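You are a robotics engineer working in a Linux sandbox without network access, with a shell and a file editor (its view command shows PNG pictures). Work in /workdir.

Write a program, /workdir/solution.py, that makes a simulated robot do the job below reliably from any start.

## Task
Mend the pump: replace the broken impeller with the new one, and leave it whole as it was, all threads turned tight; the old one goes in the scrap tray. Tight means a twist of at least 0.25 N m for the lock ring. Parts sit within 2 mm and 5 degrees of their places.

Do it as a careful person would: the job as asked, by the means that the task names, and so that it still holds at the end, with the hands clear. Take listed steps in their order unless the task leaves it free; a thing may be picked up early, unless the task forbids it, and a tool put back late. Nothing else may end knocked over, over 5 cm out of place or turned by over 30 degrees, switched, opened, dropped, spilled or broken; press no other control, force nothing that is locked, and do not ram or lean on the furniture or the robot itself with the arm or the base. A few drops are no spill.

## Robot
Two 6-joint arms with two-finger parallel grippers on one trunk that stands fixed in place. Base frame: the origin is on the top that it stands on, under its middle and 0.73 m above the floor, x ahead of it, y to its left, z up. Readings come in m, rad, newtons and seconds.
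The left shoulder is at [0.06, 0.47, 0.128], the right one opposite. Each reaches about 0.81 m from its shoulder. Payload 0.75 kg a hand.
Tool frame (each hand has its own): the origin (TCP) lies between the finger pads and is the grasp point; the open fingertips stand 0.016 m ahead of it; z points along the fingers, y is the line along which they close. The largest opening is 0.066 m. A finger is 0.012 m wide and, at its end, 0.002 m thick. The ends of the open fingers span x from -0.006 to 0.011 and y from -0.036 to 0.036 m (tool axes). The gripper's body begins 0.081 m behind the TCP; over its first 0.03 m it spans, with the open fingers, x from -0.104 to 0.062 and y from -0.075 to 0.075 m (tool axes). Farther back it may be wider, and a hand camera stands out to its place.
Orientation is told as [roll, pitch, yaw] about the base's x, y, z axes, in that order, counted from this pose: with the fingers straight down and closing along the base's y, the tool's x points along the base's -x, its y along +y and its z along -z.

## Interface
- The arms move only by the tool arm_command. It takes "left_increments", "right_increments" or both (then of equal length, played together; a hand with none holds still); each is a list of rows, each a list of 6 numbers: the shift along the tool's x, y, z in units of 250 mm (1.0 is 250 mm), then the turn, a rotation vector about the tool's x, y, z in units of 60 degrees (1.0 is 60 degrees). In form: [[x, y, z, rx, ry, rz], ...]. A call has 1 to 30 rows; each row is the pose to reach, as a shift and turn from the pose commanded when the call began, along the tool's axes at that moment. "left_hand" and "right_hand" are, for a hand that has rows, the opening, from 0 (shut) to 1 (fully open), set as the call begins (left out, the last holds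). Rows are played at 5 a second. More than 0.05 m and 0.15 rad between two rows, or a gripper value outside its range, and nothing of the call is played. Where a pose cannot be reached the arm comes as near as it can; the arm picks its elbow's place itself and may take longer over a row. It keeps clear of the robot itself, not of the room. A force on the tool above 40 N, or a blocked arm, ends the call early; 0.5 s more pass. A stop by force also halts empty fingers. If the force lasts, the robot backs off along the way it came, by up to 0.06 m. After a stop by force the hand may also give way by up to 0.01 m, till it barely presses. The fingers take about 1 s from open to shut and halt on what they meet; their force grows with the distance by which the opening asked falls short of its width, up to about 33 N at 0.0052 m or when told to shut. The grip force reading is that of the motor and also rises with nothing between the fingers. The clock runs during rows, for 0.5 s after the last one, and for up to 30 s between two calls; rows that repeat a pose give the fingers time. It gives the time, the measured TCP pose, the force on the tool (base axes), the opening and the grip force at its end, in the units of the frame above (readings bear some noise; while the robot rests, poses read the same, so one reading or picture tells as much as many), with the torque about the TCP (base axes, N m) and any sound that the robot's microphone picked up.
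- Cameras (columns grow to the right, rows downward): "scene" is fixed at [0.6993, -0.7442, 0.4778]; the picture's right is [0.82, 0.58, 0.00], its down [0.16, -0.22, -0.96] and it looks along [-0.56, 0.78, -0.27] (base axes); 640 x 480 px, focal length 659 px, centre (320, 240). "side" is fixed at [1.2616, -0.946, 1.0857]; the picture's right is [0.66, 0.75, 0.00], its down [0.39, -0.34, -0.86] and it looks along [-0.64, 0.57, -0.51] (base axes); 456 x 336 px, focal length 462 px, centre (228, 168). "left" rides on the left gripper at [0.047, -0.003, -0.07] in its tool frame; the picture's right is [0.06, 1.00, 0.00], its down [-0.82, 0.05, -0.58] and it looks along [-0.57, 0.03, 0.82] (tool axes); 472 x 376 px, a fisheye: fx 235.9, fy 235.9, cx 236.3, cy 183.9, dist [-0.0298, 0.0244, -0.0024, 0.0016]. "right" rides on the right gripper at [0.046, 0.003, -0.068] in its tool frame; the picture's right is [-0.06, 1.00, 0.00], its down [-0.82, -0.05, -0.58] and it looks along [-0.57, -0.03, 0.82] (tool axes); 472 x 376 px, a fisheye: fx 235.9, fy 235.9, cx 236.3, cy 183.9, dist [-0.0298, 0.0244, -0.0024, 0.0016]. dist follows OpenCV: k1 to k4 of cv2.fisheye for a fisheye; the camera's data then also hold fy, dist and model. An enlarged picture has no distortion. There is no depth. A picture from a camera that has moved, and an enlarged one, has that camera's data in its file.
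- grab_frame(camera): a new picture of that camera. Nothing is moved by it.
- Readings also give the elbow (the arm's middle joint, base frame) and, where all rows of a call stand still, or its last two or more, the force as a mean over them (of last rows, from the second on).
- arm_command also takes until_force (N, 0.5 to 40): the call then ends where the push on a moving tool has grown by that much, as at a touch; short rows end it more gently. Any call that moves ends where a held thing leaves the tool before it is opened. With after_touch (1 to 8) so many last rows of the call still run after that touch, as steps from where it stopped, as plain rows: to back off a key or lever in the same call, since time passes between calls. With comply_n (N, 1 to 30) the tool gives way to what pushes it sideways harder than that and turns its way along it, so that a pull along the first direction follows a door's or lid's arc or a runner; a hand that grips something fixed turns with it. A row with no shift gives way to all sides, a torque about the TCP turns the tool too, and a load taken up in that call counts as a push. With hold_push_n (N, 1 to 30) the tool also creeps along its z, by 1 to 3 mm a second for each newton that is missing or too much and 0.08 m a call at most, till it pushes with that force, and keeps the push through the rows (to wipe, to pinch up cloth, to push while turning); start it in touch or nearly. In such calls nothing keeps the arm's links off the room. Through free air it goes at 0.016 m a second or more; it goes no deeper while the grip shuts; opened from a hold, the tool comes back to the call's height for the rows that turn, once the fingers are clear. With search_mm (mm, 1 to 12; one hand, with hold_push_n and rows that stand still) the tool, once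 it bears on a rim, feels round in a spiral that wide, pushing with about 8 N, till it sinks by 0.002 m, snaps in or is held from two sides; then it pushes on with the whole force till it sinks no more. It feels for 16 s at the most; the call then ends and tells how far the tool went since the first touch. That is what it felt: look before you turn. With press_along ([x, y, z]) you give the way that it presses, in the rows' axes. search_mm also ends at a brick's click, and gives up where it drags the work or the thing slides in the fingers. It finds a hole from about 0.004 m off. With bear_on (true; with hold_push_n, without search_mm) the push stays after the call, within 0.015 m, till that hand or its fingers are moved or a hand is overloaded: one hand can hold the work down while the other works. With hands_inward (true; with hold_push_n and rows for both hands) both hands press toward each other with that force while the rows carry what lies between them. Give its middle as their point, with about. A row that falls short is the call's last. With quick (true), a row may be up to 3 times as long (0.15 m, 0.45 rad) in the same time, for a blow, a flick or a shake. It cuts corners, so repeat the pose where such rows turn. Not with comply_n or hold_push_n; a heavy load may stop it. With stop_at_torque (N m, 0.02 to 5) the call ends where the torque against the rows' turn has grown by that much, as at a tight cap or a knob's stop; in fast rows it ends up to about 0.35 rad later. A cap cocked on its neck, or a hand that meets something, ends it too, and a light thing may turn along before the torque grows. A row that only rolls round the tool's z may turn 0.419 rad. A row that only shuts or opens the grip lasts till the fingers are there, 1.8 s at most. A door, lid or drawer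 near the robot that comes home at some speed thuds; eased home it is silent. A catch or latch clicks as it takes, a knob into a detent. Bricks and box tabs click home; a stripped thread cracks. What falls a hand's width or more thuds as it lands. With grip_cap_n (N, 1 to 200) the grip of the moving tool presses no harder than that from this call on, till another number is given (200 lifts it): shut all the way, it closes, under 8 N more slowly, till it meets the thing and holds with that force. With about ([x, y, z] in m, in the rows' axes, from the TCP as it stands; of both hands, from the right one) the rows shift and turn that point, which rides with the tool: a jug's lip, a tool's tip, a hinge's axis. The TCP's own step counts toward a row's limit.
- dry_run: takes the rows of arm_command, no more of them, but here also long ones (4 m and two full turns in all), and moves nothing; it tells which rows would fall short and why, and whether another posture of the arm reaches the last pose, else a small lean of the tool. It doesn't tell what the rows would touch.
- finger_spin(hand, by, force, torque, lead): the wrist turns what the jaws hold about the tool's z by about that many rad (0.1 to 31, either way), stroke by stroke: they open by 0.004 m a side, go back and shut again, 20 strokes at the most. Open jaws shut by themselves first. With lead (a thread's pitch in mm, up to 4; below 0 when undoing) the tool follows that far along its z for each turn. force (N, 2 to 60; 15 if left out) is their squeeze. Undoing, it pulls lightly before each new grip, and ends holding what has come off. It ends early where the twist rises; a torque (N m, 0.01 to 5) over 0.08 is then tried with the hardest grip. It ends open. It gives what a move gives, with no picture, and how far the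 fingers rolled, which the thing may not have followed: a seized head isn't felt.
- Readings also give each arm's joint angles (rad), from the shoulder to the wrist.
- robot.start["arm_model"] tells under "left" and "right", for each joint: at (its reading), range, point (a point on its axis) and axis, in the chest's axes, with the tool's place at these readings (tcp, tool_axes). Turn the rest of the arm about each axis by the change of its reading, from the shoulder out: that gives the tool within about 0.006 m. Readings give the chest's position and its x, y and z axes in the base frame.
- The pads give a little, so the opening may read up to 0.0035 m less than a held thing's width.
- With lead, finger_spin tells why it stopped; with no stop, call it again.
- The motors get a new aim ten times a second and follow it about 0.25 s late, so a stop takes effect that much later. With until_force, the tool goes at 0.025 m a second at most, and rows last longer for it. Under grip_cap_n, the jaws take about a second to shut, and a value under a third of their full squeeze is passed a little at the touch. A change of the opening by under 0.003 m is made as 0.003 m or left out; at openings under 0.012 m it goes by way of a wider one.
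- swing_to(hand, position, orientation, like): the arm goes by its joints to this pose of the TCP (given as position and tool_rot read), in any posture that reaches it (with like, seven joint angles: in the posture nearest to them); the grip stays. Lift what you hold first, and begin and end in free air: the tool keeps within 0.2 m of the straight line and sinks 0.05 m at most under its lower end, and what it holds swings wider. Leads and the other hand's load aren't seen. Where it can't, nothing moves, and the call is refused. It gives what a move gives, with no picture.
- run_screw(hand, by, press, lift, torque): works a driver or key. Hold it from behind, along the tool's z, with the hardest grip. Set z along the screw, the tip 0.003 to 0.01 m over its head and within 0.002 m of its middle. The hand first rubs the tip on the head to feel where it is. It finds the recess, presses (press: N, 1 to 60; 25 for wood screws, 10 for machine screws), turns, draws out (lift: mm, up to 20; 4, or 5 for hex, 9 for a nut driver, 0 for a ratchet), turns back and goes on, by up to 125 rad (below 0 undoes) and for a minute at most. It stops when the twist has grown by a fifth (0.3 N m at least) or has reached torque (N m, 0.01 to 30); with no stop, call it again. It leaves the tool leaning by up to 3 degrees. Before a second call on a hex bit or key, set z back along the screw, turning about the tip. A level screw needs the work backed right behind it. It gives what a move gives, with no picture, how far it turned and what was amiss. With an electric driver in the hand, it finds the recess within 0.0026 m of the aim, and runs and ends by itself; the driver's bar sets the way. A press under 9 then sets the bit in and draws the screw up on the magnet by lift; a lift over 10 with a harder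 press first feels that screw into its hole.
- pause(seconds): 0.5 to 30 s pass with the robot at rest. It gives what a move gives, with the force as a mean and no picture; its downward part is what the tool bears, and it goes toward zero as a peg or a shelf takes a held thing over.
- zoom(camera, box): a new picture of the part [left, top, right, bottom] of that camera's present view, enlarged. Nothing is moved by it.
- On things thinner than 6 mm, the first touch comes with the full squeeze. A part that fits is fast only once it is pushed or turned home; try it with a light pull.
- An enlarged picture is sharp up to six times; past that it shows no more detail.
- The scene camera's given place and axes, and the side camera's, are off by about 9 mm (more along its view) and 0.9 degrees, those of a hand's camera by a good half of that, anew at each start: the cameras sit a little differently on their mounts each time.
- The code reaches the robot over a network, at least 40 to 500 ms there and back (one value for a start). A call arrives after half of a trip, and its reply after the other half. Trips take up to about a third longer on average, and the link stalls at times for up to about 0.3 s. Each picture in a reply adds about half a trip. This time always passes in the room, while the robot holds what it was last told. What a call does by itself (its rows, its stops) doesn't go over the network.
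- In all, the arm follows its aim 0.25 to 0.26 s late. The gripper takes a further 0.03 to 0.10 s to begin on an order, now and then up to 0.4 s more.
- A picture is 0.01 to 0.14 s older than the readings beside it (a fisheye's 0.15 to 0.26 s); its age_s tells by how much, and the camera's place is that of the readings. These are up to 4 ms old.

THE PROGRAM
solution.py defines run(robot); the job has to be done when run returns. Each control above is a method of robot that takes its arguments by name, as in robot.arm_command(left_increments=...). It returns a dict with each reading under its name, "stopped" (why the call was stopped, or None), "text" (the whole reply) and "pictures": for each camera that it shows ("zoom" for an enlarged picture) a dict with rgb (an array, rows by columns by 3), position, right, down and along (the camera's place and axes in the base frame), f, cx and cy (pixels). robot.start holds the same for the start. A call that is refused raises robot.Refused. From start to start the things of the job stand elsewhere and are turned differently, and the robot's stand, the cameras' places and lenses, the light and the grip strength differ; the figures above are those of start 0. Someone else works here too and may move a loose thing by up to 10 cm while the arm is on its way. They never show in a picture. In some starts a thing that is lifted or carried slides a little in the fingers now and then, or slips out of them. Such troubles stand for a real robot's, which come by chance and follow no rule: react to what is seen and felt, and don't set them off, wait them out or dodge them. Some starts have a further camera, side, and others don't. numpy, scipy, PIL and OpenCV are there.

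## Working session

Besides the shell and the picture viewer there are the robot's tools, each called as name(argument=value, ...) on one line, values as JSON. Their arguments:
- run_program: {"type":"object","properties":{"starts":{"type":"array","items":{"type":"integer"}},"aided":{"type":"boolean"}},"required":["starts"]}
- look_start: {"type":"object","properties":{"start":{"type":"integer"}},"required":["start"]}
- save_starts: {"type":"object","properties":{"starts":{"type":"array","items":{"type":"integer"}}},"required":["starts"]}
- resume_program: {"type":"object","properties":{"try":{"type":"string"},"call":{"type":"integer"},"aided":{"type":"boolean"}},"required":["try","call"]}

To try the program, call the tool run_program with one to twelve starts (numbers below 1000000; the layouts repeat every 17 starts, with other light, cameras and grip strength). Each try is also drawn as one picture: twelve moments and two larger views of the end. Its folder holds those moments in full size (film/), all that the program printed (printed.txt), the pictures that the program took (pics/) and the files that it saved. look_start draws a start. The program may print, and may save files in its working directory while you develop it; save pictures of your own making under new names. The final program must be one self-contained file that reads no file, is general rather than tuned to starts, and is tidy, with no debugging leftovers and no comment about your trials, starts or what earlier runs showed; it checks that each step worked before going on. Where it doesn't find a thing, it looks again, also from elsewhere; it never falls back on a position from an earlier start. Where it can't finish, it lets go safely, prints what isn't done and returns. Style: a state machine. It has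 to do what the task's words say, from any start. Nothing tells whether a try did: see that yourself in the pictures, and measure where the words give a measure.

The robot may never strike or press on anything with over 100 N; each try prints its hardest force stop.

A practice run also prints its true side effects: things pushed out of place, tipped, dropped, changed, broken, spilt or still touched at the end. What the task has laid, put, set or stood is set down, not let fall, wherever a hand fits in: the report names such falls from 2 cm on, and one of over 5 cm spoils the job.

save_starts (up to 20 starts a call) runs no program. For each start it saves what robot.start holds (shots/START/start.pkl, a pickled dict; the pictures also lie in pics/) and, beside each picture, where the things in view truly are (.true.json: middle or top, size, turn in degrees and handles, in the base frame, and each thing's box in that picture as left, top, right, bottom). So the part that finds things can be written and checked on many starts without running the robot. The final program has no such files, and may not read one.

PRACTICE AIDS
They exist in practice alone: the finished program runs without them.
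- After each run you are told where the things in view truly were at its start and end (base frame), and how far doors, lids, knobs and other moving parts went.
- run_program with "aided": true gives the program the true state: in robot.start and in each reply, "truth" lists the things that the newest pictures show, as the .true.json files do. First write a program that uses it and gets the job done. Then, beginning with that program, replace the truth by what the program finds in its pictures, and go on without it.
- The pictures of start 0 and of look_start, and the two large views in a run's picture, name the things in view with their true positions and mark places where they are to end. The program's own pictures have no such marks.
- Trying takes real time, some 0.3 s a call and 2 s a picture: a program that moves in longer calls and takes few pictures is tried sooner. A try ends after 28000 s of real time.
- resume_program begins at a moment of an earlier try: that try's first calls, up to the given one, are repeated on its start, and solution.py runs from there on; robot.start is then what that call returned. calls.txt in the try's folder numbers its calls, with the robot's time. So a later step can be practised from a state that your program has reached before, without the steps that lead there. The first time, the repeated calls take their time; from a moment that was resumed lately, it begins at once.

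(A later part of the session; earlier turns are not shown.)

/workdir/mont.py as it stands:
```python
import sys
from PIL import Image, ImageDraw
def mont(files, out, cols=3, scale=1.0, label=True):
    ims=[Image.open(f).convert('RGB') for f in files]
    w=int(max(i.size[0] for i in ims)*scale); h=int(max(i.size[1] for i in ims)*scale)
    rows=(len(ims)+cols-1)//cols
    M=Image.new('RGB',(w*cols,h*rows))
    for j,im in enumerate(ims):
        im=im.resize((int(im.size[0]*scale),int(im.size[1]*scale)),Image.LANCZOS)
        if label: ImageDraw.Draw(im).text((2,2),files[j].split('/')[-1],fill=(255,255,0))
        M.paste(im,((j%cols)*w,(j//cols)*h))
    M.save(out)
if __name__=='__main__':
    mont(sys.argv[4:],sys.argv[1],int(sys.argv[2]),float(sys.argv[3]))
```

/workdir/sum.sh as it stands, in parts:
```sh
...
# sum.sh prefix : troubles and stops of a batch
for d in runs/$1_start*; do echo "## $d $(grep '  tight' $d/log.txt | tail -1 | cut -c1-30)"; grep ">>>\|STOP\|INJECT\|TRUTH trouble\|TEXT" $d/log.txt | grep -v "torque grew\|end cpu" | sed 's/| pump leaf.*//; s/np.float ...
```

```bash
cd /workdir && for s in 30 210 211 27 200 212 213 214; do echo "## $s"; grep "see_inside old\|colour\|inspected old\|INJECT slip old" runs/046_start$s/log.txt | awk '/INJECT slip old/{f=1} f{print; if(/inspected/) exit}' | sed 's/np.float64//g; s/  */ /g; s/see_inside old impeller//; s/ d \[[^]]*\]//; s/^\[[^]]*\]//' | cut -c1-70 | tr '\n' ';'; echo; done; grep -h "colour" runs/046_*/log.txt -B1 | grep -v "^--" | paste - - | sed 's/  */ /g' | awk '{k=$4" "$5; if ($4=="cover") k="cover"; v=$NF; n[k]++; if(v!="None"){ if(!(k in lo)||v<lo[k])lo[k]=v; s[k]+=v}} END{for(k in n) print k, n[k], "min", lo[k], "mean", s[k]/n[k]}'
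```

```text
## 30
 INJECT slip old impeller [131.9 51. 40.4] t0.3 y0;  0.45 [131.2 50.6 24.8] t0.3 y0; colour 130 0.18;  0.79 [131.4 51.2 24.6] t0.4 y0; colour 163 0.12;  0.38 [130.4 39.1 54.6] t31.0 y1;  0.27 [133.4 40.9 53.1] t28.6 y-2;  0.40 [140.2 42.6 53.1] t28.8 y-5;  0.23 [125.7 40. 54.1] t31.2 y4;  0.48 [131.7 50.9 24.9] t0.5 y1; colour 133 0.08;  0.70 [131.8 50.7 24.5] t0.1 y1; colour 161 0.04;  0.57 [143.7 48.6 54.8] t31.0 y-2; colour 235 0.03;  0.35 [144. 51.7 53.7] t28.7 y-1;  0.58 [135.5 51.9 49.8] t22.2 y-0; colour 193 0.04;  0.24 [128.8 36.9 53.8] t29.9 y-3; inspected old impeller False;
## 210
 INJECT slip old impeller [186.1 51.3 60.4] t2.3 y1;  0.56 [184.6 52.8 24.9] t0.9 y1; colour 162 0.27;  0.84 [185. 52.8 24.2] t0.7 y1; colour 201 0.2;  0.12 [187.9 36.1 57.8] t34.4 y-4;  0.63 [194.5 44.1 53.4] t30.7 y-4; colour 305 0.13;  0.41 [185.5 40. 54.9] t32.4 y1;  0.61 [179.9 42.5 52. ] t26.1 y3; colour 300 0.14;  0.51 [184.4 53.1 26.3] t0.9 y0; colour 173 0.3;  0.73 [185. 53.4 26. ] t0.6 y0; colour 206 0.18;  0.19 [194.4 53.2 54.4] t27.5 y-1;  0.26 [192.5 42.9 55.2] t30.9 y-4;  0.30 [193.9 43.5 58.2] t22.6 y3;  0.22 [192.2 64.3 55.7] t30.3 y5; inspected old impeller False;
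## 211
 INJECT slip old impeller [189.5 59.2 49.3] t0.2 y1;  0.49 [189.7 59.1 24.2] t0.5 y1; colour 147 0.24;  0.79 [190.1 58.5 23.8] t0.3 y1; colour 180 0.17;  0.40 [191.5 46.4 52.6] t30.8 y1;  0.75 [200.2 48.2 52.4] t33.2 y-6; colour 263 0.12;  0.40 [197. 70.4 45.1] t22.9 y1;  0.46 [184.6 48. 54.5] t27.3 y3; colour 276 0.11;  0.33 [190.1 58.2 24.5] t0.2 y1;  0.76 [190.2 57.9 24.3] t0.4 y1; colour 180 0.19;  0.63 [202.2 58.6 52.8] t29.8 y-1; colour 267 0.15;  0.61 [201.9 57.4 55.1] t31.7 y1; colour 272 0.14;  0.52 [193.1 57.6 50. ] t21.0 y-1; colour 230 0.17;  0.36 [195.6 46.5 53. ] t28.7 y-1; inspected old impeller False;
## 27
 INJECT slip old impeller [199.9 11.6 30.3] t0.3 y2;  0.43 [200.3 11.4 24.7] t0.4 y2; colour 143 0.37;  0.79 [200.7 11.6 24.5] t0.2 y2; colour 176 0.22;  0.47 [203.1 -1.1 54.6] t32.6 y-2; colour 256 0.16;  0.53 [198.4 -1.9 54.9] t31.5 y2; colour 267 0.15;  0.24 [213.3 12.6 56.4] t32.8 y3;  0.33 [205.3 24.2 46.9] t22.8 y3;  0.49 [200.5 11.3 24.5] t0.5 y2; colour 145 0.54;  0.72 [200.8 11.3 24.5] t0.3 y2; colour 176 0.31;  0.62 [209.1 2. 54.5] t30.8 y-1; colour 257 0.23;  0.54 [211.5 15.6 53.2] t28.0 y2; colour 254 0.23;  0.61 [211.5 18.7 51.2] t28.4 y2; colour 254 0.23;  0.53 [212.2 13.8 54.2] t29.2 y3; colour 257 0.23; inspected old impeller (array([ 0.3, -0.3, 0.4]), (0.4));
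## 200
 INJECT slip old impeller [129.6 52. 57. ] t0.4 y0;  0.53 [130.8 51.2 24.6] t0.3 y1; colour 142 0.53;  0.78 [130.8 51.1 24.5] t0.1 y1; colour 176 0.26;  0.67 [139.5 42.7 52.8] t28.6 y-4; colour 249 0.2;  0.29 [133.3 47.2 52.1] t29.7 y-2;  0.27 [125.9 47.7 51.7] t27.2 y0;  0.37 [126.9 41.1 52.5] t27.0 y3; inspected old impeller (array([ 0. , -0.2, 0.3]), (0.3));
## 212
 INJECT slip old impeller [174.1 53. 77.2] t0.5 y1;  0.46 [175. 51.7 24.8] t0.4 y1; colour 146 0.97;  0.78 [175.4 51.9 24.6] t0.7 y1; colour 171 0.68; inspected old impeller (array([-0.2, -0. , 0. ]), (0.4));
## 213
 INJECT slip old impeller [178.2 48.8 57.1] t0.4 y0;  0.44 [178.4 48.8 25. ] t0.2 y0; colour 147 0.5;  0.78 [178.3 49.1 24.6] t0.4 y0; colour 176 0.31;  0.49 [184.5 38.8 54.5] t30.7 y-3; colour 260 0.22;  0.48 [188.3 39.1 54.2] t32.7 y-6; colour 264 0.22;  0.39 [172.7 39.5 53.1] t25.5 y2;  0.39 [186.3 69.5 55.4] t38.1 y5; inspected old impeller (array([ 0.2, -0.1, 0.3]), (0.2));
## 214
 INJECT slip old impeller [201.4 11.5 28.3] t0.3 y2;  0.64 [202.1 11. 24.3] t0.2 y2; colour 147 0.93;  0.75 [201.6 11.1 23.6] t0.8 y2; colour 183 0.74; inspected old impeller (array([0.3, 0.1, 0.2]), (0.0));
new impeller 8 min 0.69 mean 0.835
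lock ring 50 min 0.95 mean 0.9892
old impeller 96 min 0.03 mean 0.208438
wear plate 24 min 0.85 mean 0.880833
cover 34 min 0.92 mean 0.959412
```

```bash
cd /workdir && f=$(for s in 30 210 211 214; do n=$(grep "inspected old" runs/046_start$s/log.txt | head -1 | sed 's/^\[\([0-9]*\).*/\1/'); ls runs/046_start$s/m0$n*see_inside* | head -2; done); python3 mont.py /tmp/m.jpg 4 1 $f
```

```text
(no output)
```

View /tmp/m.jpg

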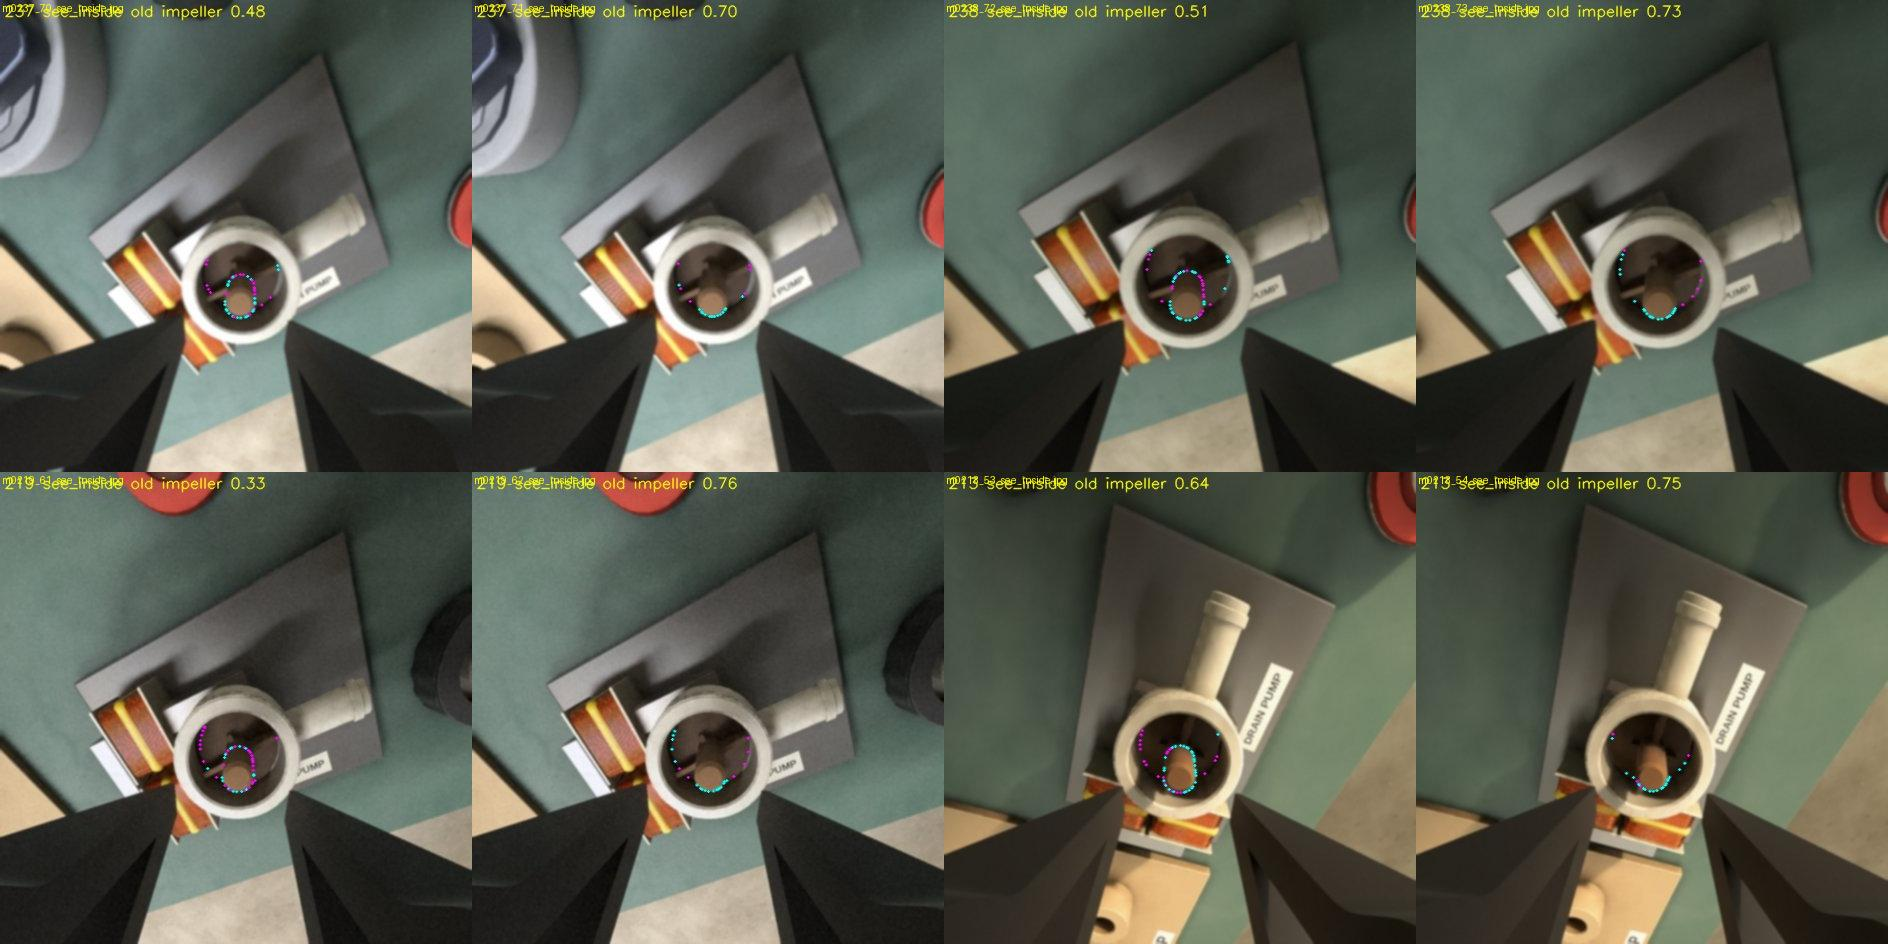

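```bash
cd /workdir && wc -l src/*.py && cat src/1_vision.py
```

```text
  375 src/1_vision.py
  102 src/2_models.py
  269 src/3_arm.py
  474 src/4_bench.py
  368 src/5_job.py
  150 src/harness.py
 1738 total
"""Replaces the impeller of a drain pump.

Things are found by colour in the hand cameras and then measured by fitting their outlines to the edges in
enlarged pictures. A state machine (class Job) opens the pump, swaps the impeller and closes the pump again.
Lengths are in mm, angles in rad, and poses are 4 x 4 matrices.
"""
import copy

import cv2
import numpy as np
from scipy.optimize import least_squares
from scipy.spatial import ConvexHull
from scipy.spatial.transform import Rotation


class Trouble(Exception):
    """A step did not come out as it should."""


# ---------------------------------------------------------------- geometry

def pose(turn=(0, 0, 0), place=(0, 0, 0)):
    """The pose with this rotation vector and this origin."""
    T = np.eye(4)
    T[:3, :3], T[:3, 3] = cv2.Rodrigues(np.array(turn, float))[0], place
    return T


def shift(x=0.0, y=0.0, z=0.0):
    return pose(place=(x, y, z))


def spin(angle):
    return pose((0, 0, angle))


def pitch(angle):
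    return pose((0, angle, 0))


def inv(T):
    out = np.eye(4)
    out[:3, :3], out[:3, 3] = T[:3, :3].T, -T[:3, :3].T @ T[:3, 3]
    return out


def apply(T, points):
    return np.asarray(points, float) @ T[:3, :3].T + T[:3, 3]


def twist(T):
    """The origin and the rotation vector of a pose, as six numbers."""
    return np.r_[T[:3, 3], Rotation.from_matrix(T[:3, :3]).as_rotvec()]


def unit(v):
    return v / np.maximum(np.linalg.norm(v, axis=-1, keepdims=True), 1e-12)


def heading(T):
    """The yaw of a pose, told by its y axis."""
    return np.arctan2(-T[0, 1], T[1, 1])


def tilt(T):
    return np.arccos(np.clip(T[2, 2], -1, 1))


def wrap(angle):
    return (angle + np.pi) % (2 * np.pi) - np.pi


DOWN = pitch(np.pi)


# ---------------------------------------------------------------- solids

class Tube:
    """A cylinder or tube round the z axis of its frame. One that is not `traced` only hides and colours."""

    def __init__(self, colour, radius, low, high, bore=0.0, T=np.eye(4), traced=True):
        self.colour, self.radius, self.low, self.high, self.bore = colour, radius, low, high, bore
        self.T, self.traced = T, traced

    def hit(self, eye, rays):
        best = np.full(len(rays), np.inf)
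        with np.errstate(all='ignore'):
            for z in (self.low, self.high):
                t = (z - eye[2]) / rays[:, 2]
                r = np.hypot(eye[0] + t * rays[:, 0], eye[1] + t * rays[:, 1])
                best = np.where((t > 0) & (r <= self.radius) & (r >= self.bore) & (t < best), t, best)
            a, b = (rays[:, :2] ** 2).sum(1), rays[:, :2] @ eye[:2]
            for r, sign in ((self.radius, -1), (self.bore, 1)):
                if r > 0:
                    t = (-b + sign * np.sqrt(b * b - a * (eye[:2] @ eye[:2] - r * r))) / a
                    z = eye[2] + t * rays[:, 2]
                    best = np.where((t > 0) & (z >= self.low) & (z <= self.high) & (t < best), t, best)
        return best

    def edges(self, eye):
        a = (np.arange(56) + 0.5) * 2 * np.pi / 56
        radial = np.c_[np.cos(a), np.sin(a), 0 * a]
        points = [radial * r + [0, 0, z] for r in (self.radius, self.bore) if r > 0 for z in (self.low, self.high)]
        ways = [np.cross([0, 0, 1], radial)] * len(points)
        if self.high - self.low > 5:
            half = np.arccos(self.radius / max(np.hypot(eye[0], eye[1]), self.radius))
            z = self.low + (np.arange(8) + 0.5) / 8 * (self.high - self.low)
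            for b in np.arctan2(eye[1], eye[0]) + np.array([-half, half]):
                points.append(np.c_[0 * z + self.radius * np.cos(b), 0 * z + self.radius * np.sin(b), z])
                ways.append(np.tile([0.0, 0.0, 1.0], (len(z), 1)))
        return np.concatenate(points), np.concatenate(ways)


class Block:
    """A convex solid between two faces with the same number of corners."""

    def __init__(self, colour, low, high, traced=True, spacing=4.0):
        self.colour, self.T, self.traced = colour, np.eye(4), traced
        low, high = np.array(low, float), np.array(high, float)
        self.planes = np.unique(ConvexHull(np.r_[low, high]).equations.round(6), axis=0)
        points, ways = [], []
        for a, b in [*zip(low, np.roll(low, 1, 0)), *zip(high, np.roll(high, 1, 0)), *zip(low, high)]:
            n = int(np.clip(np.linalg.norm(b - a) / spacing, 1, 24))
            points.append(a + ((np.arange(n) + 0.5) / n)[:, None] * (b - a))
            ways.append(np.tile(unit(b - a), (n, 1)))
        self.points, self.ways = np.concatenate(points), np.concatenate(ways)

    def hit(self, eye, rays):
        slope = rays @ self.planes[:, :3].T
        slope = np.where(np.abs(slope) < 1e-9, 1e-9, slope)
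        t = -(self.planes[:, :3] @ eye + self.planes[:, 3]) / slope
        near, far = np.where(slope < 0, t, -np.inf).max(1), np.where(slope > 0, t, np.inf).min(1)
        return np.where((near <= far) & (near > 0), near, np.inf)

    def edges(self, eye):
        return self.points, self.ways


def box(colour, x, y, z, **options):
    face = [(x[0], y[0]), (x[1], y[0]), (x[1], y[1]), (x[0], y[1])]
    return Block(colour, [(*p, z[0]) for p in face], [(*p, z[1]) for p in face], **options)


def moved(solids, T):
    copies = [copy.copy(solid) for solid in solids]
    for solid in copies:
        solid.T = T @ solid.T
    return copies


def raised(solids, z):
    return moved(solids, shift(z=z))


# ---------------------------------------------------------------- pictures

BENCH, STEEL = (112, 127, 108), (140, 131, 122)
CELL = 2.0
GRID = np.stack(np.meshgrid(np.arange(-100, 480, CELL), np.arange(-500, 500, CELL), indexing='ij'), -1)


def tone(rgb):
    """Brightness and two colour differences on a log scale, so that shade mostly shifts the first."""
    g = np.log(np.asarray(rgb, np.float32) + 18)
    return np.stack([0.6 * g.mean(-1), 1.3 * (g[..., 0] - g[..., 1]), g[..., 2] - g[..., :2].mean(-1)], -1)


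def camera_pose(picture):
    axes = np.array([picture['right'], picture['down'], picture['along']], float).T
    return pose(Rotation.from_matrix(axes).as_rotvec(), np.array(picture['position']) * 1000)


def fisheye(picture, points):
    """The pixels of points that are given in the frame of a fisheye camera."""
    angle = np.arccos(np.clip(unit(points)[..., 2:], -1, 1))
    bent = angle * (1 + sum(k * angle ** (2 * n + 2) for n, k in enumerate(picture['dist'])))
    return unit(points[..., :2]) * bent * [picture['f'], picture['fy']] + [picture['cx'] - 0.5, picture['cy'] - 0.5]


def hue(rgb):
    """Brightness, greenness and warmth. Warmth counts little, since it changes between light and shade."""
    return tone(rgb) @ np.array([[1, 0, 0], [0, 0.84, 0.55], [0, 0.22, -0.34]], np.float32).T


class Wide:
    """A fisheye picture, to find things by their colour."""

    def __init__(self, picture, T, hand):
        self.picture, self.T, self.hand = picture, T, hand
        self.hue = hue(cv2.GaussianBlur(picture['rgb'].astype(np.float32), (0, 0), 1.0))
        for leeway in (0.1, 0.06):      # the bench sets the white balance
            tint = self.hue - hue(BENCH)
            tint = tint[(np.linalg.norm(tint[..., 1:], axis=-1) < leeway) & (tint[..., 0] > -0.4)]
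            if len(tint) > 2000:
                self.hue[..., 1:] -= np.median(tint[:, 1:], 0)

    def from_above(self, colour, leeway, height):
        """For each cell of the grid at this height: 1 where it shows the colour, -1 for another, 0 out of sight."""
        difference = self.hue - hue(colour)
        alike = (np.linalg.norm(difference[..., 1:], axis=-1) < leeway) & (difference[..., 0] > -0.8)
        points, eye = np.dstack([GRID, np.full(GRID.shape[:2], height)]), self.T[:3, 3]
        uv, rays = fisheye(self.picture, apply(inv(self.T), points)).astype(np.float32), unit(points - eye)
        seen = (rays[..., 2] < -0.5) & np.isinf(cast(self.hand, eye, rays.reshape(-1, 3))[0]).reshape(rays.shape[:2])
        return cv2.remap(2 * alike.astype(np.float32) - 1, uv[..., 0], uv[..., 1], cv2.INTER_LINEAR) * seen

    def bare_bench(self):
        return self.from_above(BENCH, 0.085, 0) > 0

    def patches(self, colour, size, height, least):
        """The poses of the patches of this colour, best first. With one size they are round spots of that radius;
        with two, oblongs of that half length and half width that stand amid the bench."""
        def mean(image, mask):
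            return cv2.filter2D(image, -1, (mask / mask.sum()).astype(np.float32), borderType=cv2.BORDER_CONSTANT)

        alike = self.from_above(colour, max(0.09, 0.42 * np.linalg.norm((hue(colour) - hue(STEEL))[1:])), height)
        span = np.arange(-60, 61) * CELL
        around = np.stack(np.meshgrid(span, span, indexing='ij'), -1)
        if len(size) == 1:
            yaws, reach, alike = [0.0], np.linalg.norm(around, axis=-1) / size[0], np.maximum(alike, 0)
            scores = [mean(alike, reach < 1) - 2 * mean(alike, np.abs(reach - 2) < 0.4)]
        else:
            yaws, bench = np.arange(24) * np.pi / 24, self.from_above(BENCH, 0.09, height)
            outside = [(np.abs(around @ spin(yaw)[:2, :2]) - size).max(-1) for yaw in yaws]
            scores = [(1 + mean(alike, out < 0)) * (1 + mean(bench, np.abs(out - 9) < 6)) / 4 - 0.25 for out in outside]
        score = cv2.GaussianBlur(np.max(scores, 0), (0, 0), 1.5)
        peaks = np.argwhere((score == cv2.dilate(score, np.ones((size[0], size[0])))) & (score > least))
        return [shift(*GRID[i, j]) @ spin(yaws[np.argmax([s[i, j] for s in scores])])
                for i, j in sorted(peaks, key=lambda peak: -score[tuple(peak)])]


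class View:
    """An enlarged picture, to measure things by their outlines."""

    def __init__(self, picture, T):
        self.T, self.f, self.centre = T, float(picture['f']), np.array([picture['cx'], picture['cy']]) - 0.5
        self.size = np.array(picture['rgb'].shape[1::-1])
        self.rgb = cv2.GaussianBlur(picture['rgb'].astype(np.float32), (0, 0), 0.9)
        self.tone = tone(self.rgb)

    def project(self, points):
        V = apply(inv(self.T), points)
        return self.centre + self.f * V[..., :2] / np.maximum(V[..., 2:], 1e-3)

    def rays(self, uv):
        V = np.concatenate([(uv - self.centre) / self.f, np.ones(uv.shape[:-1] + (1,))], -1)
        return unit(V) @ self.T[:3, :3].T


def sample(image, uv):
    at = np.asarray(uv, np.float32)
    return cv2.remap(image, at[..., 0], at[..., 1], cv2.INTER_LINEAR, borderMode=cv2.BORDER_REPLICATE)


def cast(solids, eye, rays):
    """The distance and tone of the first solid on each ray; the bench's tone where there is none."""
    depth, colour = np.full(len(rays), np.inf), np.tile(np.array(BENCH, float), (len(rays), 1))
    for solid in solids:
        W = inv(solid.T)
        t = solid.hit(apply(W, eye), rays @ W[:3, :3].T)
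        colour[t < depth] = solid.colour
        depth = np.minimum(depth, t)
    return depth, tone(colour)


def outline(view, solids, T, others):
    """The points of a model at which the picture should change colour, with the normal and the change there."""
    eye, placed = view.T[:3, 3], moved(solids, T)
    edges = [(s.T, *s.edges(apply(inv(s.T), eye))) for s in placed if s.traced]
    points = np.concatenate([apply(S, p) for S, p, _ in edges])
    ways = np.concatenate([w @ S[:3, :3].T for S, _, w in edges])
    uv = view.project(points)
    normal = unit(view.project(points + 0.1 * ways) - uv)[:, ::-1] * [-1, 1]
    keep = np.flatnonzero(((uv > 3) & (uv < view.size - 4)).all(1) & ((points - eye) @ view.T[:3, 2] > 10))
    keep = keep[np.unique(np.c_[uv[keep] // 4, normal[keep].round()], axis=0, return_index=True)[1]]
    points, uv, normal = points[keep], uv[keep], normal[keep]
    depth, tones = cast(placed + others, eye, view.rays(np.concatenate([uv + k * normal for k in (0.2, -0.2, 2, -2)])))
    depth, tones = depth.reshape(4, len(uv)), tones.reshape(4, len(uv), 3)
    change, distance = tones[0] - tones[1], np.linalg.norm(points - eye, axis=1)
    visible = (depth[:2].min(0) > distance - 3.5) & (np.abs(depth[:2] - distance).min(0) < 5)
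    clear = (np.linalg.norm(change, axis=1) > 0.12) & (np.abs(tones[2:] - tones[:2]).sum((0, 2)) < 0.01)
    return points[visible & clear], normal[visible & clear], unit(change[visible & clear])


def edge_strength(view, uv, normal, change):
    step = sample(view.tone, uv + 1.3 * normal[:, None]) - sample(view.tone, uv - 1.3 * normal[:, None])
    along = (step * change[:, None]).sum(-1)
    return np.maximum(along, 0) * np.clip(along / (np.linalg.norm(step, axis=-1) + 1e-6), 0, 1)


def find_edges(view, uv, normal, change, reach):
    """For each point, the offset along its normal of the best edge of the expected kind, and its quality."""
    offsets = np.arange(-reach - 1, reach + 1.1, 0.5)
    strength = edge_strength(view, uv[:, None] + offsets[:, None] * normal[:, None], normal, change)
    peaks = strength[:, 1:-1] * (strength[:, 1:-1] >= strength[:, :-2]) * (strength[:, 1:-1] > strength[:, 2:])
    k = np.argmax(peaks / (peaks + 0.15) * np.exp(-0.5 * (offsets[1:-1] / (reach + 1)) ** 2), 1)
    best, fine = peaks[np.arange(len(uv)), k], np.arange(-2, 2.1, 0.5)
    at = uv[:, None] + (offsets[k + 1, None] + fine)[..., None] * normal[:, None]
    step = sample(view.rgb, at + normal[:, None]) - sample(view.rgb, at - normal[:, None])
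    weight = (step * unit(step[:, 4])[:, None]).sum(-1)
    weight = np.maximum(weight - 0.6 * weight.max(1, keepdims=True), 0) + 1e-9
    return offsets[k + 1] + weight @ fine / weight.sum(1), best ** 2 / (best ** 2 + 0.04 ** 2)


def slide(view, solids, T, others, reach):
    """The pose moved across the picture, by up to `reach` mm, to where its outline fits best, and a score."""
    points, normal, change = outline(view, solids, T, others)
    if len(points) < 10:
        return T, 0.0
    few = np.linspace(0, len(points) - 1, min(len(points), 160)).astype(int)
    middle, eye = points.mean(0), view.T[:3, 3]
    distance = np.linalg.norm(middle - eye)
    n = int(np.clip(reach * view.f / distance / 2, 2, 40))
    steps = np.stack(np.meshgrid(*[2.0 * np.arange(-n, n + 1)] * 2), -1).reshape(-1, 2)
    strength = edge_strength(view, view.project(points[few])[:, None] + steps, normal[few], change[few])
    score = cv2.GaussianBlur((strength / (strength + 0.06)).mean(0).reshape(2 * n + 1, -1), (0, 0), 0.8)
    way = view.rays(view.project(middle) + steps[np.argmax(score)])
    return shift(*(eye + way * distance - middle)) @ T, float(score.max())


def has_colour(view, solids, T, others):
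    """Tells whether the picture shows a model's own colours where it lies, rather than those of what is behind it."""
    uv = np.stack(np.meshgrid(*[np.arange(2.0, n, 5) for n in view.size]), -1).reshape(-1, 2)
    own, behind = (cast(scene, view.T[:3, 3], view.rays(uv))[1][:, 1:] for scene in (moved(solids, T) + others, others))
    telling = np.linalg.norm(own - behind, axis=1) > 0.25
    nearness = ((sample(view.tone, uv[None])[0, :, 1:] - (own + behind) / 2) * (own - behind)).sum(1)[telling]
    return len(nearness) < 30 or (nearness > 0).mean() > 0.4


def fit(view, solids, T, others, prior, spread, frame, reaches):
    """Moves a model till its outline lies on the picture's edges. It may plausibly lie `spread` (three lengths and
    three angles, along and about the axes of `frame`) from the prior pose. Gives the pose and the share found."""
    stiffness, share = 1 / np.array(spread, float) ** 2, 0.0
    for reach in reaches:
        points, normal, change = outline(view, solids, T, others)
        if len(points) < 10:
            return T, 0.0
        uv, own = view.project(points), apply(inv(T), points)
        offset, quality = find_edges(view, uv, normal, change, reach)
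        seen = uv + offset[:, None] * normal
        for scale in np.array([0.6, 0.4, 0.3, 0.3]) * reach:
            points = apply(T, own)
            V = apply(inv(view.T), points)
            miss = ((seen - view.project(points)) * normal).sum(1)
            pull = np.c_[normal, -(normal * V[:, :2]).sum(1) / V[:, 2]] * (view.f / V[:, 2:])
            pull = pull @ view.T[:3, :3].T @ frame[:3, :3]
            J = np.c_[pull, np.cross(apply(inv(frame), points), pull)]
            weight = 0.3 * quality / (1 + (miss / scale) ** 2) ** 2
            strayed = twist(inv(frame) @ T @ inv(prior) @ frame)
            x = np.linalg.solve(np.diag(stiffness) + J.T @ (weight[:, None] * J),
                                J.T @ (weight * miss) - stiffness * strayed)
            T = frame @ pose(x[3:], x[:3]) @ inv(frame) @ T
        share = float((quality * (np.abs(miss) < 1.3)).mean())
    return T, share


def measure(view, solids, prior, others, spread, frame, enough=0.8, tries=4):
    """Like fit, started from the prior pose and then, till the share is enough, from others near it."""
    best = fit(view, solids, prior, others, prior, spread, frame, (8, 5, 3, 2))
    rng = np.random.default_rng(0)
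    for k in range(tries):
        if best[1] > enough:
            break
        x = rng.normal(size=6) * spread * (0.7 if k else 0)
        guess = frame @ pose(x[3:], x[:3]) @ inv(frame) @ prior
        guess = slide(view, solids, guess, others, 2.5 * max(spread[:3]))[0]
        best = max(best, fit(view, solids, guess, others, prior, spread, frame, (12, 8, 5, 3, 2)), key=lambda f: f[1])
    return best


def measure_leaning(view, solids, prior, others, frame):
    """Like fit, for a camera that may look some degrees off: started from several leans about a frame's origin."""
    leans = (frame @ pose((a, b, 0)) @ inv(frame) @ prior for a in (0, -0.09, 0.09) for b in (0, -0.09, 0.09))
    guesses = sorted((slide(view, solids, T, others, 35) for T in leans), key=lambda guess: -guess[1])
    return max((fit(view, solids, T, others, prior, (15, 15, 8, 0.08, 0.08, 0.2), frame, (12, 8, 5, 3, 2))
                for T, _ in guesses[:3]), key=lambda f: f[1])
```

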